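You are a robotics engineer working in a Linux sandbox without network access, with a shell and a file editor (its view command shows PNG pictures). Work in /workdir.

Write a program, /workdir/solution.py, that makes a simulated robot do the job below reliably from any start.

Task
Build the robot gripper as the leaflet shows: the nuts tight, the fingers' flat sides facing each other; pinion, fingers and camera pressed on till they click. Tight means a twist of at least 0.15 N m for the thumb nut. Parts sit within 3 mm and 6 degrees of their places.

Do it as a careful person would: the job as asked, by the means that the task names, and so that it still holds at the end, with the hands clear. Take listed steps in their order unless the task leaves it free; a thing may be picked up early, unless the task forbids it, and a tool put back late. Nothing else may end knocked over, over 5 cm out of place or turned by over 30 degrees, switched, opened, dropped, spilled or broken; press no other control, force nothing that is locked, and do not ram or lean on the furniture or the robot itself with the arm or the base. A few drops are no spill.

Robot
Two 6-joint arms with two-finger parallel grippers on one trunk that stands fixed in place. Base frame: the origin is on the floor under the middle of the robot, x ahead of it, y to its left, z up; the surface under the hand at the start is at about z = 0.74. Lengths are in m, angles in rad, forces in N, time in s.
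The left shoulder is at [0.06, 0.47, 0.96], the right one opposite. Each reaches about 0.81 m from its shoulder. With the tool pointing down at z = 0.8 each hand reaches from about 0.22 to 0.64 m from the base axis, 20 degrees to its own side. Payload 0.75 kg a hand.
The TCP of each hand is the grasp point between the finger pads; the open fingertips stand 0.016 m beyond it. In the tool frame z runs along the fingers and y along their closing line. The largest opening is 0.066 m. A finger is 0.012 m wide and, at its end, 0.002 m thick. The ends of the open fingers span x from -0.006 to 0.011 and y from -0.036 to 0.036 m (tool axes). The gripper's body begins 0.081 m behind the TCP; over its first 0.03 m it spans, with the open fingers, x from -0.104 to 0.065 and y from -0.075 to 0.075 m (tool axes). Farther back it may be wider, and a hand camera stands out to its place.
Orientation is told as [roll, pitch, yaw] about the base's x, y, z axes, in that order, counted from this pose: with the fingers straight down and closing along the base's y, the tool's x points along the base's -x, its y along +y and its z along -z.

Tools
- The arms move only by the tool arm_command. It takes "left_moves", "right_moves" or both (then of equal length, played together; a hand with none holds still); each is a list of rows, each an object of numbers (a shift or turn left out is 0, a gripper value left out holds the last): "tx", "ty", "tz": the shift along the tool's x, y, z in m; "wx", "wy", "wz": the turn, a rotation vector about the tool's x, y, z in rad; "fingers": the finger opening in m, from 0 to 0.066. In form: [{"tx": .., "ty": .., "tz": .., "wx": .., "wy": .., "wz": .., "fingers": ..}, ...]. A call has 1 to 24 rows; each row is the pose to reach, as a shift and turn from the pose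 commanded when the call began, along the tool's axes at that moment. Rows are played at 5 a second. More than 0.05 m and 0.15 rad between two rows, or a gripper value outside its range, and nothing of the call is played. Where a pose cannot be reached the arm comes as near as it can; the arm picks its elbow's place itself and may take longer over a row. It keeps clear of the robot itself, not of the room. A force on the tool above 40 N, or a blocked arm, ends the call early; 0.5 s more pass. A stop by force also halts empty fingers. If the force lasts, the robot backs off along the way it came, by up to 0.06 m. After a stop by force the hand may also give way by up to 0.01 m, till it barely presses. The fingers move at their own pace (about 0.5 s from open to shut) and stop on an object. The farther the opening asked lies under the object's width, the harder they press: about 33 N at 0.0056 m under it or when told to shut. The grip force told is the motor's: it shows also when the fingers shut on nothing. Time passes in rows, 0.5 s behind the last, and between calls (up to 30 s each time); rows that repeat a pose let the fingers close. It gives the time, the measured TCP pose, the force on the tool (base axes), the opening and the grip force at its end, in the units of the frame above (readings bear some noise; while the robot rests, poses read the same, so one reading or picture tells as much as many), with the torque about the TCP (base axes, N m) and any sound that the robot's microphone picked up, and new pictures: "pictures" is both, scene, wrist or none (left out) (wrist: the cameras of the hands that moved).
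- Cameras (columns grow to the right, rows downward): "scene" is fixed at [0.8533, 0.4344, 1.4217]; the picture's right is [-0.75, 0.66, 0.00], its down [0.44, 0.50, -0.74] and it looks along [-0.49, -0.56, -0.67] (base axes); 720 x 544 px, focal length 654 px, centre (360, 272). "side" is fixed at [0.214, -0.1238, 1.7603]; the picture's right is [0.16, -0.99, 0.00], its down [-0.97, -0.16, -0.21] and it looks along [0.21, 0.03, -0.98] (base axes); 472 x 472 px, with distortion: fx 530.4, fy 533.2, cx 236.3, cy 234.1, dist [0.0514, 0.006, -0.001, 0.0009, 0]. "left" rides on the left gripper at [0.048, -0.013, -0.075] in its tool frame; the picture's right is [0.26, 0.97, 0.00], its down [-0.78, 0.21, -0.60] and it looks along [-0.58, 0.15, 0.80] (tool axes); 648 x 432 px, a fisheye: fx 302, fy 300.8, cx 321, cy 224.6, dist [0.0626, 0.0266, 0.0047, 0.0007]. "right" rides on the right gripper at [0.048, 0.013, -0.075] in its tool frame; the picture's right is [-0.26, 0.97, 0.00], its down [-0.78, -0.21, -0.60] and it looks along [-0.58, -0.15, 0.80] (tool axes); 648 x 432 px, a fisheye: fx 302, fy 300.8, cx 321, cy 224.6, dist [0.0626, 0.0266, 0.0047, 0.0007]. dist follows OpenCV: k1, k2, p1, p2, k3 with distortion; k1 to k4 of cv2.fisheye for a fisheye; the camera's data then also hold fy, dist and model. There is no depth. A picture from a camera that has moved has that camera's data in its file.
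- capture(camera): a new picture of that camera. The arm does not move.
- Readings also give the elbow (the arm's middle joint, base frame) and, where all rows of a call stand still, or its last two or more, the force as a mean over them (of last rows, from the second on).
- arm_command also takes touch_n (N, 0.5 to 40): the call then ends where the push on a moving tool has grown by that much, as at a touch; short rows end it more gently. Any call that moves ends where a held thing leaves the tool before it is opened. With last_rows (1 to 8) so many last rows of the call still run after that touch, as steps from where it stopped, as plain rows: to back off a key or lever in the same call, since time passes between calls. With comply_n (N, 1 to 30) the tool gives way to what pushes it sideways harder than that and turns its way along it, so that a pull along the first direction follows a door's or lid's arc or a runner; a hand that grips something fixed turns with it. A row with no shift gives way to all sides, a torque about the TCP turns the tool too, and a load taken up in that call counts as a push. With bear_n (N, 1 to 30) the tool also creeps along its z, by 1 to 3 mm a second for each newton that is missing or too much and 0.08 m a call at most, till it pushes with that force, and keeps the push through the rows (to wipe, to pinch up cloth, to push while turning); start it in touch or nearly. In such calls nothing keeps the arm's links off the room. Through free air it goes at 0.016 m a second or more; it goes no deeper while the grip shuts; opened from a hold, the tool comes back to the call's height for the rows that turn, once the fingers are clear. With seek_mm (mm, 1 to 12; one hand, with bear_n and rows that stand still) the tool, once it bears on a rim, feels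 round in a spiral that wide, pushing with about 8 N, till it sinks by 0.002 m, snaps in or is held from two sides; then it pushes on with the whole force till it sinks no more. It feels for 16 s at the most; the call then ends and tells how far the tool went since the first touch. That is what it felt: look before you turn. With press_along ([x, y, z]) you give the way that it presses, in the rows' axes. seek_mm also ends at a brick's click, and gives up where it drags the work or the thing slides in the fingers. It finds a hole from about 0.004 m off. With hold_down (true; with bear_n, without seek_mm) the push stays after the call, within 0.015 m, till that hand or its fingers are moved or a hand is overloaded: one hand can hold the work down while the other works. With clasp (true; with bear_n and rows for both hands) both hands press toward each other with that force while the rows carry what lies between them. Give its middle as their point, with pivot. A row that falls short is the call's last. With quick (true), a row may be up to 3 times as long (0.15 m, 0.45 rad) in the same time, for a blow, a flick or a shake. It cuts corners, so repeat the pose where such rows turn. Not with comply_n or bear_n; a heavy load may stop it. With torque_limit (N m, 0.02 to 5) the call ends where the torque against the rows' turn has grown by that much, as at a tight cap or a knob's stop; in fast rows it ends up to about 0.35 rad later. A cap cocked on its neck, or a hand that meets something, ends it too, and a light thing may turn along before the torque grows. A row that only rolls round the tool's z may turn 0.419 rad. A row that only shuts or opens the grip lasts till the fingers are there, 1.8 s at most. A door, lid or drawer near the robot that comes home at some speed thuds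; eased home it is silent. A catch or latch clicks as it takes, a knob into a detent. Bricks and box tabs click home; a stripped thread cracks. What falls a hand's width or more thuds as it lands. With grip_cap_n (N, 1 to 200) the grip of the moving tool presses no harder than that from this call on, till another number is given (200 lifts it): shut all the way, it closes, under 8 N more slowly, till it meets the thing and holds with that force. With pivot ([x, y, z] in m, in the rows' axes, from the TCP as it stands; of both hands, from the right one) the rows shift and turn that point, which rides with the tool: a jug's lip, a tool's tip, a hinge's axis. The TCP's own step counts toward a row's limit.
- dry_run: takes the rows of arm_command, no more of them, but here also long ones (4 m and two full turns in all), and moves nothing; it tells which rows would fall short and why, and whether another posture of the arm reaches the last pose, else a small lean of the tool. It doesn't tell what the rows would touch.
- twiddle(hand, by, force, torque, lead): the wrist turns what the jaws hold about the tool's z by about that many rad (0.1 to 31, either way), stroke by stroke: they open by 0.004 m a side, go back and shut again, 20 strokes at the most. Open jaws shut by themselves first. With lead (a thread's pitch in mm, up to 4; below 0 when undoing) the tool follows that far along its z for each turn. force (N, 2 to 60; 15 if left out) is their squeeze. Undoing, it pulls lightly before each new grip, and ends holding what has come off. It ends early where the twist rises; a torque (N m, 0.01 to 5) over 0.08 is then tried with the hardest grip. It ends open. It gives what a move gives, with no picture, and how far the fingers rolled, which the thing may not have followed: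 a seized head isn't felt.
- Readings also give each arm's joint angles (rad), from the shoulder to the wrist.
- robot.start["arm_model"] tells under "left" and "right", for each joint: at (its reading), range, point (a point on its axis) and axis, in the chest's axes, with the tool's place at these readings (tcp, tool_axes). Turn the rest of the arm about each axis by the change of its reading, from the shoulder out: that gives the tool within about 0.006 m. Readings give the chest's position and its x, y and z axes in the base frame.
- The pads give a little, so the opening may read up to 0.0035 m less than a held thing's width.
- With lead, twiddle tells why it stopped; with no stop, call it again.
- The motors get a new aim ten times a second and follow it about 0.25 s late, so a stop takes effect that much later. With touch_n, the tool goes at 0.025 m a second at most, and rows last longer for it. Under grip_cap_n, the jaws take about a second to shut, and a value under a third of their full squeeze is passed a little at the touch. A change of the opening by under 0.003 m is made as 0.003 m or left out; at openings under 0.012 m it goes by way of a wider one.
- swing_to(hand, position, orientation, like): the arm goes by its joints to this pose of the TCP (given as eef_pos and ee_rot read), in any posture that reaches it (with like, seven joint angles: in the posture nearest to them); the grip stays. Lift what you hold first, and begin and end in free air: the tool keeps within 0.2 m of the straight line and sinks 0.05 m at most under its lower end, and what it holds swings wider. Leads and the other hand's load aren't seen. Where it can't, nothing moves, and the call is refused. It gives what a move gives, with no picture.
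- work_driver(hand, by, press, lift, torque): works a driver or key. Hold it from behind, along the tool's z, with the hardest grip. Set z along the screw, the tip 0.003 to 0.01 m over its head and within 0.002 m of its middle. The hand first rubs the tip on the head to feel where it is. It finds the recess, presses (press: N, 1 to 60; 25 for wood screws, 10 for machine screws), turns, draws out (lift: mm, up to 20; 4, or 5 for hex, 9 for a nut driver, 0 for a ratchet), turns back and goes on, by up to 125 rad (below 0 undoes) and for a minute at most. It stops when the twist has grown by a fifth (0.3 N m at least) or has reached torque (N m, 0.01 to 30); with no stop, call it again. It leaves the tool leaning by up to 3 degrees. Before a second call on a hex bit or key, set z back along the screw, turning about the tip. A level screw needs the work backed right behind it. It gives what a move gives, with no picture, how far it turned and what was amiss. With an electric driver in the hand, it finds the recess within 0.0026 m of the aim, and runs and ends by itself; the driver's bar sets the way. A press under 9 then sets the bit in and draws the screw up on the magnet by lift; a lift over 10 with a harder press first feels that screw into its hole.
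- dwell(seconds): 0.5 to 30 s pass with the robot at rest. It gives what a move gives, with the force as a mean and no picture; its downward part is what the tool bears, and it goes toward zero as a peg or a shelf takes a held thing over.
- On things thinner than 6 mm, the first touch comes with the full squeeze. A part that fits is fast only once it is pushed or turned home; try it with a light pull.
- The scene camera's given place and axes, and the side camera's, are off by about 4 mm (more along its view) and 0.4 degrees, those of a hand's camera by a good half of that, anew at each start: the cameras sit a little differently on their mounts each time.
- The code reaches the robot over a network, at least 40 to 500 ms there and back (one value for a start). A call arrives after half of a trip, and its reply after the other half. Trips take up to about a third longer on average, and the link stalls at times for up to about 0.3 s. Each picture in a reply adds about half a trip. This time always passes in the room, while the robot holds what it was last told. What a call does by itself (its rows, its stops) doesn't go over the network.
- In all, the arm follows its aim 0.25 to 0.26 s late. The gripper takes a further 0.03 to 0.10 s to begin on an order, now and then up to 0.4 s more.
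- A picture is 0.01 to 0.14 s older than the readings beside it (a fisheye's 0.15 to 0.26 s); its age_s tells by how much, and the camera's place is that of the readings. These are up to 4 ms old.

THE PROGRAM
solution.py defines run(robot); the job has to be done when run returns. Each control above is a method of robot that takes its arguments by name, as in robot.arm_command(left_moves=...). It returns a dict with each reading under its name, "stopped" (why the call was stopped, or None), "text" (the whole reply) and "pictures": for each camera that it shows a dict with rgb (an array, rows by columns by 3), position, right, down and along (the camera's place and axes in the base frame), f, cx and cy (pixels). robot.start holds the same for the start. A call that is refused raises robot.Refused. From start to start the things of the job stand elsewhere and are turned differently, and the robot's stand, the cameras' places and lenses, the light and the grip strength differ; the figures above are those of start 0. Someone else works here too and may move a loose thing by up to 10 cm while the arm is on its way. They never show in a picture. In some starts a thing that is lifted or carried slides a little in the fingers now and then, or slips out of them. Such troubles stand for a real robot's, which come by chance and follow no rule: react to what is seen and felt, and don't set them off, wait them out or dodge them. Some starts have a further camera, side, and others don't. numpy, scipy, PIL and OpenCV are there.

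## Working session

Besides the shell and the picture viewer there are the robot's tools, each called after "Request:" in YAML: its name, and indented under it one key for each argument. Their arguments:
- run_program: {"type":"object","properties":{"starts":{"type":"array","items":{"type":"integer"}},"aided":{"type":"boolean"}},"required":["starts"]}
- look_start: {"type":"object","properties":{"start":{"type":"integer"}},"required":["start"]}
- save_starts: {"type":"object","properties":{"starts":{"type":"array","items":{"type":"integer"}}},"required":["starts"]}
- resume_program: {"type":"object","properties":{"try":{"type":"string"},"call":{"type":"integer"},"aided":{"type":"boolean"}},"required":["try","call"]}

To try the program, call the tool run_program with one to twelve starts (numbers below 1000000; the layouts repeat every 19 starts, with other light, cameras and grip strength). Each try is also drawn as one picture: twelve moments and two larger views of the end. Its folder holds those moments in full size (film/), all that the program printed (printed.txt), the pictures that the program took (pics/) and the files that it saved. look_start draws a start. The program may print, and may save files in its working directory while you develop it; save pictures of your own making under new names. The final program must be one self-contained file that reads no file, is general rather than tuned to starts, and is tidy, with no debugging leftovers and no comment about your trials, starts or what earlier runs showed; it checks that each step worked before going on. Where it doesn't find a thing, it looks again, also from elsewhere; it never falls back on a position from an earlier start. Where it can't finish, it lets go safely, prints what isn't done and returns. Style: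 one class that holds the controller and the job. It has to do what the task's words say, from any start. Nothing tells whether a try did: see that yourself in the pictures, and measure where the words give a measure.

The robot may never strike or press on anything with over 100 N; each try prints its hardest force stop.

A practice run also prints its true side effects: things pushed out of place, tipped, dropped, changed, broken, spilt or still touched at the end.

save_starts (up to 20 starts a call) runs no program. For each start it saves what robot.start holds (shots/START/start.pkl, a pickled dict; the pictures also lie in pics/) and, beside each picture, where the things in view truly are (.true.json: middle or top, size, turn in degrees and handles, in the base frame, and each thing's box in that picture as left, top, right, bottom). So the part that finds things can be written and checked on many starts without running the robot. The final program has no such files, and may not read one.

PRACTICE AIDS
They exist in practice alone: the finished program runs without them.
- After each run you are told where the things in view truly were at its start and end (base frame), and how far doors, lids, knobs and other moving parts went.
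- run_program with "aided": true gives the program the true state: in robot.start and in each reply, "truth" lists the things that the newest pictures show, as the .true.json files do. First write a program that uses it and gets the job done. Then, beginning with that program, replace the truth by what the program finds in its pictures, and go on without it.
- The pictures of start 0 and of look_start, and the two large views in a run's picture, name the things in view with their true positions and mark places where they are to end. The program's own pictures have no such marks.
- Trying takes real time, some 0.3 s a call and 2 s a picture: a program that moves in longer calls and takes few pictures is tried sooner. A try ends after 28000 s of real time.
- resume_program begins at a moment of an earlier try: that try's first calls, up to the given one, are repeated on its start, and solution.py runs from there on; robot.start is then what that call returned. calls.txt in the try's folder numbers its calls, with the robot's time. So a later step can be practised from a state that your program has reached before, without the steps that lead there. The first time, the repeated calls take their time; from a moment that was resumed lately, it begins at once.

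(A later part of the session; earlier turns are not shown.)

```bash
cd /workdir && sed -n 1,480p tmp/final.py
```

```text
"""Builds the robot gripper of the leaflet with two arms.

The base serves as a calibration target for the arms and their cameras. The loose parts are found by their colours
and edges, turned over on the mat where no single grip takes them to their place, and fitted under the hand camera.
Every step is checked by sight, sound or twist, and taken again if it did not work.
"""
import itertools
from types import SimpleNamespace as Rec
import cv2
import numpy as np
from scipy.optimize import least_squares
from scipy.spatial import ConvexHull
from scipy.spatial.transform import Rotation

MM = 0.001
UP = np.array([0.0, 0.0, 1.0])


# ---------------------------------------------------------------- rigid motions

def unit(v):
    v = np.asarray(v, float)
    return v / (np.linalg.norm(v, axis=-1, keepdims=True) + 1e-12)


def turn(w):
    """Rotation matrix of a rotation vector."""
    return cv2.Rodrigues(np.array(w, float))[0]


def turn_vector(R):
    return Rotation.from_matrix(R).as_rotvec()


def angle_of(R):
    return float(np.arccos(np.clip((np.trace(R[:3, :3]) - 1) / 2, -1, 1)))


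def rot_x(a):
    return turn([a, 0, 0])


def rot_y(a):
    return turn([0, a, 0])


def rot_z(a):
    return turn([0, 0, a])


def pose(R=None, p=None):
    M = np.eye(4)
    if R is not None:
        M[:3, :3] = R
    if p is not None:
        M[:3, 3] = p
    return M


def shift(p):
    return pose(None, p)


def inverse(M):
    return np.linalg.inv(M)


def move(M, points):
    return np.asarray(points) @ M[:3, :3].T + M[:3, 3]


def twist(x):
    """Pose of a six-vector: shift, then rotation vector."""
    return pose(turn(x[3:6]), x[:3])


def twist_of(M):
    return np.r_[M[:3, 3], turn_vector(M[:3, :3])]


# ---------------------------------------------------------------- cameras

def lens_of(picture):
    return Rec(f=np.array([picture['f'], picture.get('fy', picture['f'])]),
               c=np.array([picture['cx'], picture['cy']]),
               k=np.array(picture.get('dist', np.zeros(5)), float),
               fisheye=picture.get('model') == 'fisheye')


def place_of(picture):
    u, _, vt = np.linalg.svd(np.array([picture['right'], picture['down'], picture['along']], float).T)
    return pose(u @ vt, picture['position'])


def project(lens, points):
    """Pixels of points given in the camera's axes."""
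    x, y, z, k = points[..., 0], points[..., 1], points[..., 2], lens.k
    if lens.fisheye:
        r = np.hypot(x, y) + 1e-12
        t = np.arctan2(r, z)
        s = t * t
        g = t * (1 + s * (k[0] + s * (k[1] + s * (k[2] + s * k[3])))) / r
        return np.stack([x * g, y * g], -1) * lens.f + lens.c
    z = np.maximum(z, 1e-3)
    x, y = x / z, y / z
    s = x * x + y * y
    g = 1 + s * (k[0] + s * (k[1] + s * k[4]))
    return np.stack([x * g + 2 * k[2] * x * y + k[3] * (s + 2 * x * x),
                     y * g + k[2] * (s + 2 * y * y) + 2 * k[3] * x * y], -1) * lens.f + lens.c


def rays(lens, pixels):
    """Unit rays, in the camera's axes, through pixels."""
    q, k = (np.asarray(pixels, float) - lens.c) / lens.f, lens.k
    if lens.fisheye:
        d = np.linalg.norm(q, axis=-1) + 1e-12
        t = d.copy()
        for _ in range(6):
            s = t * t
            t = t - ((t * (1 + s * (k[0] + s * (k[1] + s * (k[2] + s * k[3])))) - d)
                     / (1 + s * (3 * k[0] + s * (5 * k[1] + s * (7 * k[2] + s * 9 * k[3])))))
        return np.concatenate([q * (np.sin(t) / d)[..., None], np.cos(t)[..., None]], -1)
    v = np.concatenate([q, np.ones(q.shape[:-1] + (1,))], -1)
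    for _ in range(6):
        v[..., :2] += q - (project(lens, v) - lens.c) / lens.f
    return unit(v)


def pixel_jacobian(lens, points):
    """Pixels, and their derivatives by the points (n, 2, 3)."""
    px = project(lens, points)
    return px, np.stack([(project(lens, points + 1e-6 * e) - px) * 1e6 for e in np.eye(3)], -1)


def sample(image, px):
    """Bilinear samples of an image at an (n, m, 2) array of pixels."""
    return cv2.remap(image, px.astype(np.float32), None, cv2.INTER_LINEAR, borderMode=cv2.BORDER_REPLICATE)


# ---------------------------------------------------------------- shapes (given in mm, kept in m)

def outline(x0, x1, y0, y1, z, r=0.0):
    """A rectangle at height z, with corners rounded by r."""
    corners = [(x1 - r, y1 - r), (x0 + r, y1 - r), (x0 + r, y0 + r), (x1 - r, y0 + r)]
    arc = np.linspace(0, np.pi / 2, 5) if r else [0.0]
    return np.array([(x + r * np.cos(a + i * np.pi / 2), y + r * np.sin(a + i * np.pi / 2), z)
                     for i, (x, y) in enumerate(corners) for a in arc])


def circle(x, y, z, r, n=24):
    a = np.arange(n) * 2 * np.pi / n
    r = r * 2 / (1 + np.cos(np.pi / n))
    return np.stack([x + r * np.cos(a), y + r * np.sin(a), np.full(n, float(z))], -1)


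def block(x0, x1, y0, y1, z0, z1, r=0.0):
    return outline(x0, x1, y0, y1, z0, r), outline(x0, x1, y0, y1, z1, r)


def rod(x, y, r, z0, z1, r1=None):
    return circle(x, y, z0, r), circle(x, y, z1, r if r1 is None else r1)


def frame(outer, inner, z0, z1):
    """Four walls between two rectangles (x0, x1, y0, y1)."""
    (a, b, c, d), (e, f, g, h) = outer, inner
    return [block(a, e, c, d, z0, z1), block(f, b, c, d, z0, z1),
            block(a, b, c, g, z0, z1), block(a, b, h, d, z0, z1)]


def depth_in(shape, points):
    """How far points lie inside a shape; outside, minus a lower bound of their distance."""
    h = points @ shape.normals.T - shape.offsets
    return -np.maximum.reduceat(h, shape.starts, axis=-1).min(-1)


def make_shape(solids, rings=(), step=1.0, colours=()):
    """A body of convex solids (bottom and top polygon each), with points along all its edges.

    rings are rims of holes: (polygon, sign of the z normal of the face they lie in).
    colours: the body's main colour, then others that it shows or may be taken for."""
    vertices, normals, offsets, starts, edges = [], [], [], [], []
    for low, high in solids:
        n, first = len(low), len(vertices)
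        vertices += [*low, *high]
        side = unit(np.cross(np.roll(low, -1, 0) - low + np.roll(high, -1, 0) - high,
                             high - low + np.roll(high - low, -1, 0)))
        starts.append(len(normals))
        normals += [*side, -UP, UP]
        offsets += [*(side * low).sum(1), -low[0, 2], high[0, 2]]
        for i in range(n):
            j = (i + 1) % n
            edges += [(first + i, first + j, side[i], -UP, 0), (first + n + i, first + n + j, side[i], UP, 0),
                      (first + i, first + n + i, side[i], side[i - 1], int(side[i] @ side[i - 1] > 0.9))]
    for ring, sign in rings:
        n, first = len(ring), len(vertices)
        vertices += [*ring]
        edges += [(first + i, first + (i + 1) % n, sign * UP, sign * UP, 2) for i in range(n)]
    V = np.array(vertices) * MM
    shape = Rec(corners=np.vstack([np.vstack(s) for s in solids]) * MM, normals=np.array(normals),
                offsets=np.array(offsets) * MM, starts=np.array(starts), colours=colours)
    ends = np.cumsum([0] + [2 * len(low) for low, _ in solids])
    shape.slices = [slice(i, j) for i, j in zip(ends, ends[1:])]
    low, high = shape.corners.min(0), shape.corners.max(0)
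    shape.low, shape.high = low, high
    shape.middle, shape.radius = (low + high) / 2, np.linalg.norm(high - low) / 2
    a, b, n1, n2, kind = (np.array(column) for column in zip(*edges))
    count = np.maximum(1, np.round(np.linalg.norm(V[b] - V[a], axis=1) / (step * MM))).astype(int)
    edge = np.repeat(np.arange(len(a)), count)
    along = np.concatenate([(np.arange(c) + 0.5) / c for c in count])[:, None]
    a, b, n1, n2, kind = a[edge], b[edge], n1[edge], n2[edge], kind[edge]
    P = V[a] * (1 - along) + V[b] * along
    inside = sum(depth_in(shape, P + 0.05 * MM * (i * n1 + j * n2)) > 0 for i in (-1, 1) for j in (-1, 1))
    keep = (kind == 2) | np.where(kind == 1, depth_in(shape, P + 0.05 * MM * (n1 + n2)) < 0, inside % 2 == 1)
    keep[np.setdiff1d(np.flatnonzero(keep), np.flatnonzero(keep)[
        np.unique(np.round(P[keep] / (0.3 * step * MM)), axis=0, return_index=True)[1]])] = False
    shape.points, shape.tangents = P[keep], unit(V[b] - V[a])[keep]
    shape.n1, shape.n2, shape.kind, shape.edge = n1[keep], n2[keep], kind[keep], edge[keep]
    shape.convex = (inside == 1)[keep] | (shape.kind == 1)
    return shape


def entry(shape, eye, ways, skin=0.0):
    """In multiples of some ways, how far from an eye they meet a shape (all in its axes); infinite where they miss."""
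    out = np.full(len(ways), np.inf, np.float32)
    near = np.linalg.norm(np.cross(unit(ways), shape.middle - eye), axis=1) < shape.radius + abs(skin)
    if near.any():
        slope = (ways[near] @ shape.normals.T).astype(np.float32)
        slope[np.abs(slope) < 1e-9] = 1e-9
        t = (shape.offsets - skin - shape.normals @ eye).astype(np.float32) / slope
        enter = np.maximum.reduceat(np.where(slope < 0, t, np.float32(0)), shape.starts, axis=1)
        leave = np.minimum.reduceat(np.where(slope > 0, t, np.float32(np.inf)), shape.starts, axis=1)
        out[near] = np.where(enter < leave, enter, np.inf).min(1)
    return out


def entries(things, eye, ways):
    """The same for each of some (shape, pose)."""
    return np.array([entry(shape, (eye - M[:3, 3]) @ M[:3, :3], ways @ M[:3, :3]) for shape, M in things])


def blocked(shape, eye, points, skin=0.15 * MM):
    """Which points the shape hides from the eye (all in the shape's axes)."""
    return entry(shape, eye, points - eye, skin) < 1


# ---------------------------------------------------------------- pictures

MAT_COLOUR = np.array([150, 180, 205], np.float32)


def make_view(picture):
    """A picture with its lens and place; covers are (shape, pose in the camera's axes, margin) of what hides it."""
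    image = cv2.GaussianBlur(np.asarray(picture['rgb']).astype(np.float32), (0, 0), 0.7)
    return Rec(image=image, lens=lens_of(picture), camera=place_of(picture), gain=np.ones(3, np.float32),
               covers=[], arm=None)


def in_picture(view, points):
    """Pixels of points given in the camera's axes, and which of them lie in the picture."""
    px = project(view.lens, points)
    h, w = view.image.shape[:2]
    inside = (points[..., 2] > 0.01) & (px > 3).all(-1) & (px < (w - 4, h - 4)).all(-1)
    if view.lens.fisheye:
        inside &= np.linalg.norm(px - view.lens.c, axis=-1) < 0.54 * w
    return px, inside


def likeness(rgb, colour):
    """From -1 to 1: how well balanced pixels match one of the kit's colours."""
    logs = np.log(rgb + 8)
    u, v, light = logs[..., 0] - logs[..., 1], logs[..., 2] - logs[..., 1], rgb.max(-1)
    tests = {
        'red': lambda: [(u - 0.55) / 0.25, (v + 0.55) / 0.2],
        'blue': lambda: [(v - 0.4) / 0.12],
        'yellow': lambda: [(-v - 0.9 * u - 0.32) / 0.1, (0.36 - 0.15 * v - u) / 0.08],
        'orange': lambda: [(u - 0.34 + 0.15 * v) / 0.08, (-v - 0.35) / 0.15],
        'black': lambda: [(np.maximum(58, 118 - 190 * np.abs(u - v)) - light) / 15, (0.4 - np.abs(u)) / 0.1],
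        'grey': lambda: [(np.clip(300 - 1300 * np.abs(u - v + 0.04), 58, 165) - light) / 15, (0.3 - np.abs(u)) / 0.1],
        'white': lambda: [(light - 90) / 20, (u - v + 0.14) / 0.07, (0.28 - u + v) / 0.07],
        'mat': lambda: [(light - 100) / 20, (v - u - 0.17) / 0.06, (0.55 - v + u) / 0.1],
    }
    return np.clip(np.minimum.reduce(tests[colour]()), -1, 1).astype(np.float32)


def seen_edges(view, shape, M, covers):
    """Indices of the edge points that a view shows of a shape at M; poses are in the camera's axes."""
    eye = inverse(M)[:3, 3]
    d = unit(eye - shape.points)
    f1, f2 = (d * shape.n1).sum(1), (d * shape.n2).sum(1)
    facing = np.where(shape.kind == 1, f1 * f2 < 0, np.maximum(f1, f2) > 0.03)
    i = np.flatnonzero(facing | ~shape.convex & (shape.kind == 0))
    i = i[in_picture(view, move(M, shape.points[i]))[1]]
    for other, N, margin in covers:
        back = inverse(N)
        i = i[~blocked(other, back[:3, 3], move(back @ M, shape.points[i]), -margin)]
    return i[~blocked(shape, eye, shape.points[i])]


def contour_sides(shape, eye, i):
    """For edge points on a shape's contour the direction out of it, for the others zero."""
    across = unit(np.cross(shape.tangents[i], shape.points[i] - eye))
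    hit = [blocked(shape, eye, eye + 3 * (shape.points[i] + s * 0.5 * MM * across - eye), 0) for s in (-1, 1)]
    return across * (hit[0].astype(float) - hit[1])[:, None]


def edge_lines(view, points, tangents):
    """Pixels of edge points (camera's axes), the edges' normals there, and the pixels gained along them per metre."""
    px, J = pixel_jacobian(view.lens, points)
    t = unit(np.einsum('nij,nj->ni', J, tangents))
    normal = np.stack([-t[:, 1], t[:, 0]], -1)
    return px, normal, np.einsum('ni,nij->nj', normal, J)


def edge_offsets(view, px, normal, edge, sigma):
    """For each point the offset of the picture's likeliest edge along its normal, and that edge's strength."""
    reach = np.ceil(2.5 * sigma)
    s = np.arange(-reach - 1, reach + 1.01, 0.5)
    colours = sample(view.image, px[:, None] + normal[:, None] * s[None, :, None]) * view.gain
    level = colours.mean(-1)[:, 2:-2]
    colours = (colours / 128) ** 1.4 * 91
    slope = colours[:, 2:] - colours[:, :-2]
    total, count = slope.copy(), np.ones(len(px))
    for k in (1, 2):
        same = edge[k:] == edge[:-k]
        total[k:][same] += slope[:-k][same]
        total[:-k][same] += slope[k:][same]
        count[k:] += same
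        count[:-k] += same
    g = np.sqrt((total ** 2).sum(-1)) / count[:, None]
    left, mid, right, s = g[:, :-2], g[:, 1:-1], g[:, 2:], s[2:-2]
    strength = mid ** 2 / (mid ** 2 + 0.4 * (level + 10) * (level / 128 + 0.01) ** 0.8)
    merit = np.where((mid >= left) & (mid > right), strength * np.exp(-0.5 * (s / sigma) ** 2), 0)
    rows, best = np.arange(len(px)), merit.argmax(1)
    a, b, c = left[rows, best], mid[rows, best], right[rows, best]
    offset = s[best] + 0.25 * np.clip((c - a) / np.maximum(2 * b - a - c, 1e-6), -1, 1)
    return offset, np.where(merit[rows, best] > 0, strength[rows, best], 0)


def colour_offsets(view, px, outward, colour, sigma):
    """For each contour point the offset outward at which the colour ends, and how sharply it does."""
    reach = int(np.ceil(2 * sigma))
    s = np.arange(-reach - 3, reach + 3.01)
    like = likeness(sample(view.image, px[:, None] + outward[:, None] * s[None, :, None]) * view.gain, colour)
    step = (like[:, :-5] + like[:, 1:-4] + like[:, 2:-3] - like[:, 3:-2] - like[:, 4:-1] - like[:, 5:]) / 6
    s = s[2:-3] + 0.5
    best = (step * np.exp(-0.25 * (s / sigma) ** 2)).argmax(1)
    return s[best], np.clip(step[np.arange(len(px)), best], 0, 1)


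def nudged(M, x, about):
    """A pose shifted by x[:3] and turned by x[3:] about a point."""
    R = turn(x[3:])
    return pose(R, about + x[:3] - R @ about) @ M


def fit(bodies, M, sights, spread, sigmas, colour=None, others=()):
    """Refine the pose M of a rigid group of (shape, pose) on the edges in some (view, camera pose).

    spread: how far M may be off, in shift and turn. sigmas: search widths in pixels, round by round;
    with a colour, those over 2 go by that colour's contour. others: (shape, pose) that may stand in front."""
    start, middle = M, move(bodies[0][1], bodies[0][0].middle)
    prior = np.diag(1 / np.asarray(spread, float) ** 2)
    seen, known, support, count = [], np.zeros((6, 6)), 0.0, 0
    for round_, sigma in enumerate(sigmas):
        if round_ % 3 == 0:
            seen = [piece for view, camera in sights for piece in seen_pieces(bodies, M, view, camera, others, colour)]
        about = move(M, middle)
        known, pull, support, count = np.zeros((6, 6)), np.zeros(6), 0.0, 0
        for view, camera, points, tangents, edge, outward in seen:
            to_camera = inverse(camera) @ M
            px, normal, gain = edge_lines(view, move(to_camera, points), tangents @ to_camera[:3, :3].T)
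            if colour and sigma > 2:
                side = np.sign((gain * (outward @ to_camera[:3, :3].T)).sum(1))
                offset, weight = colour_offsets(view, px, normal * side[:, None], colour, sigma)
                offset, weight = offset * side, weight * side ** 2
            else:
                offset, weight = edge_offsets(view, px, normal, edge, sigma)
            support += (weight * np.exp(-0.5 * (offset / 0.7) ** 2)).sum()
            count += len(px)
            weight = weight / (1 + (offset / (0.6 * sigma)) ** 2) / max(2, sigma) ** 2 * 2
            gain = gain @ camera[:3, :3].T
            J = np.hstack([gain, np.cross(move(M, points) - about, gain)])
            known += J.T @ (J * weight[:, None])
            pull += J.T @ (weight * offset)
        gone = np.r_[about - move(start, middle), turn_vector(M[:3, :3] @ start[:3, :3].T)]
        M = nudged(M, np.linalg.solve(known + prior, pull - prior @ gone), about)
    return Rec(pose=M, known=known, support=support / (count + 10), count=count)


def seen_pieces(bodies, M, view, camera, others, colour):
    """The edge points that a view shows of each body of a group, in the group's axes."""
    back = inverse(camera)
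    placed = [(shape, back @ M @ N, 0.3 * MM) for shape, N in bodies]
    front = view.covers + [(shape, back @ N, MM) for shape, N in others]
    for k, (shape, N) in enumerate(bodies):
        i = seen_edges(view, shape, placed[k][1], front + placed[:k] + placed[k + 1:])
        if len(i):
            outward = contour_sides(shape, inverse(placed[k][1])[:3, 3], i) @ N[:3, :3].T if colour else None
            yield view, camera, move(N, shape.points[i]), shape.tangents[i] @ N[:3, :3].T, shape.edge[i], outward


def paint(canvas, shape, M, focal, value=1, grow=0):
    """Draw the silhouette of a shape at M into the middle of a pinhole picture."""
    points = move(M, shape.corners)
    px = points[:, :2] / np.maximum(points[:, 2:], 0.004) * focal + (len(canvas) - 1) / 2
    px = np.clip(px * 16, -3e5, 3e5).astype(np.int32)
    for solid in shape.slices:
        if points[solid, 2].max() > 0.004:
            hull = cv2.convexHull(px[solid])
            cv2.fillConvexPoly(canvas, hull, value, cv2.LINE_8, 4)
            if grow:
                cv2.polylines(canvas, [hull], True, value, 2 * grow, cv2.LINE_8, 4)
    return canvas


def make_patch(view, camera, point, half, size, others=()):
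    """A square pinhole picture round a point, half metres to each side, with a mask of what is not hidden."""
    target = move(inverse(camera), point)
    along = unit(target)
    right = unit(np.cross([0, 1, 0], along))
    axes = pose(np.stack([right, np.cross(along, right), along], 1))
    focal = (size - 1) / 2 * np.linalg.norm(target) / half
    steps = (np.arange(size) - (size - 1) / 2) / focal
    grid = np.stack([*np.meshgrid(steps, steps), np.ones((size, size))], -1)
    px, inside = in_picture(view, grid @ axes[:3, :3].T)
    hidden = np.zeros((size, size), np.uint8)
    for shape, N, _ in view.covers:
        paint(hidden, shape, inverse(axes) @ N, focal, grow=1)
    for shape, N in others:
        paint(hidden, shape, inverse(camera @ axes) @ N, focal)
    return Rec(rgb=sample(view.image, px) * view.gain, free=inside & (hidden == 0), focal=focal, camera=camera @ axes,
               ways=grid.reshape(-1, 3) @ (camera @ axes)[:3, :3].T)


def colour_fills(patch, groups, others):
    """For groups of the same shapes at different poses: how many pixels of a patch would show each group
    against a ground of another colour, and by how many more of these have its colours than not."""
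    eye, colours = patch.camera[:3, 3], [shape.colours[0] for shape, _ in groups[0]]
    ground = entries(others, eye, patch.ways)
    nearest, distance = ground.argmin(0), ground.min(0)
    telling = np.array([patch.free.ravel() & (np.array([colour not in shape.colours for shape, _ in others])[nearest]
                                              | np.isinf(distance)) for colour in colours])
    likes, counts, sums = np.array([likeness(patch.rgb, colour).ravel() for colour in colours]), [], []
    for group in groups:
        own = entries(group, eye, patch.ways)
        shown = (own == own.min(0)) & (own < distance) & telling
        counts.append(shown.sum())
        sums.append(likes[shown].sum())
    return np.array(counts), np.array(sums)


def stencil(shape, M, focal, size):
    """A shape's silhouette and a narrow band round it."""
    inner = paint(np.zeros((size, size), np.uint8), shape, M, focal)
    inner = cv2.erode(inner, np.ones((2, 2), np.uint8), anchor=(0, 0)) | cv2.erode(inner, np.ones((2, 2), np.uint8))
    return inner.astype(np.float32), (cv2.dilate(inner, np.ones((7, 7), np.uint8)) - inner).astype(np.float32)


def match_outlines(patch, colour, shape, poses, size):
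    """Slide the silhouette of each pose over a patch; gives (contrast, pose turned to its best place)."""
    like = likeness(patch.rgb, colour) * patch.free
    eye, back, found = patch.camera[:3, 3], inverse(patch.camera), []
    for M in poses:
        inner, band = stencil(shape, back @ M, patch.focal, size)
        weights = inner / (inner.sum() + 1) - band / (band.sum() + 1)
        _, best, _, place = cv2.minMaxLoc(cv2.matchTemplate(like, weights, cv2.TM_CCORR))
        off = (np.array(place) - (len(like) - size) / 2) / patch.focal
        middle = move(M, shape.middle)
        ray = patch.camera[:3, :3] @ np.r_[off, 1]
        found.append((best / 2, M, eye + unit(ray) * np.linalg.norm(middle - eye) - middle))
    return sorted(found, key=lambda item: -item[0])


def contrast(view, camera, shape, M, colour, others=()):
    """From -1 to 1, how well a shape at M fills a blot of its colour; and how much of it is in sight."""
    patch = make_patch(view, camera, move(M, shape.middle), 1.25 * shape.radius, 96, others)
    inner, band = stencil(shape, inverse(patch.camera) @ M, patch.focal, 96)
    like, inner_seen, band_seen = likeness(patch.rgb, colour), inner * patch.free, band * patch.free
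    return Rec(inside=(like * inner_seen).sum() / (inner_seen.sum() + 5), seen=inner_seen.sum() / (inner.sum() + 1),
```

```bash
cd /workdir && cat dev/build.py
```

```text
"""src/*.py -> one tidy file (default tmp/final.py)"""
import glob,re,sys,ast
out=sys.argv[1] if len(sys.argv)>1 else '/workdir/tmp/final.py'
HEAD='''"""Builds the robot gripper of the leaflet with two arms.

The base serves as a calibration target for the arms and their cameras. The loose parts are found by their colours
and edges, turned over on the mat where no single grip takes them to their place, and fitted under the hand camera.
Every step is checked by sight, sound or twist, and taken again if it did not work.
"""
'''
tops,bodies=[],[]
for f in sorted(glob.glob('/workdir/src/?_*.py')):
    s=re.sub(r'^from \w+ import \*\n+','',open(f).read())
    s=re.sub(r'class Trouble\(Exception\):\n.*\n+','',s)
    m=re.match(r'class \w+(\(\w+\))?:\n+',s)
    (bodies if m else tops).append((s[m.end():] if m else s).rstrip('\n'))
body='\n\n'.join(bodies)
body=re.sub(r'\n\n    def note\(self, \*what\):\n        pass','',body)
body=re.sub(r'\n *self\.note\(.*','',body).replace('Trouble','RuntimeError')
text=HEAD+'\n\n\n'.join(tops)+'\n\n\n# ---------------------------------------------------------------- the controller and the job\n\nclass GripperBuilder:\n    """Moves the arms, keeps track of the parts and works through the leaflet."""\n\n'+body+'\n\n\ndef run(robot):\n    GripperBuilder(robot).run()\n'
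open(out,'w').write(text)
tree=ast.parse(text)
names=[n.id for n in ast.walk(tree) if isinstance(n,ast.Name) and isinstance(n.ctx,ast.Load)]+[n.attr for n in ast.walk(tree) if isinstance(n,ast.Attribute) and isinstance(n.ctx,ast.Load)]
defs=[n.name for n in ast.walk(tree) if isinstance(n,ast.FunctionDef)]
for d in set(defs):
    if d not in names and d not in('__init__',): print('unused def',d)
cls=[n for n in tree.body if isinstance(n,ast.ClassDef)][0]; ms=[n.name for n in cls.body if isinstance(n,ast.FunctionDef)]
for d in set(ms):
    if ms.count(d)>1: print('double',d)
for n in tree.body:
    if isinstance(n,ast.Assign):
        for t in ast.walk(n.targets[0]):
            if isinstance(t,ast.Name) and t.id not in names: print('unused const',t.id)
for fn in ast.walk(tree):
    if isinstance(fn,ast.FunctionDef):
        ld={n.id for n in ast.walk(fn) if isinstance(n,ast.Name) and isinstance(n.ctx,ast.Load)}
        for v in {n.id for n in ast.walk(fn) if isinstance(n,ast.Name) and isinstance(n.ctx,ast.Store)}|{a.arg for a in fn.args.args}:
            if v not in ld and v not in('_','self'): print('unused local',fn.name,v)
for a in {n.attr for n in ast.walk(tree) if isinstance(n,ast.Attribute) and isinstance(n.ctx,ast.Store)}|{k.arg for n in ast.walk(tree) if isinstance(n,ast.Call) and getattr(n.func,'id','')=='Rec' for k in n.keywords}:
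    if a not in names: print('unused attr',a)
L=text.split('\n'); print(len(L),'lines; longest',max(map(len,L)),'over 130:',[i+1 for i,l in enumerate(L) if len(l)>130])
```

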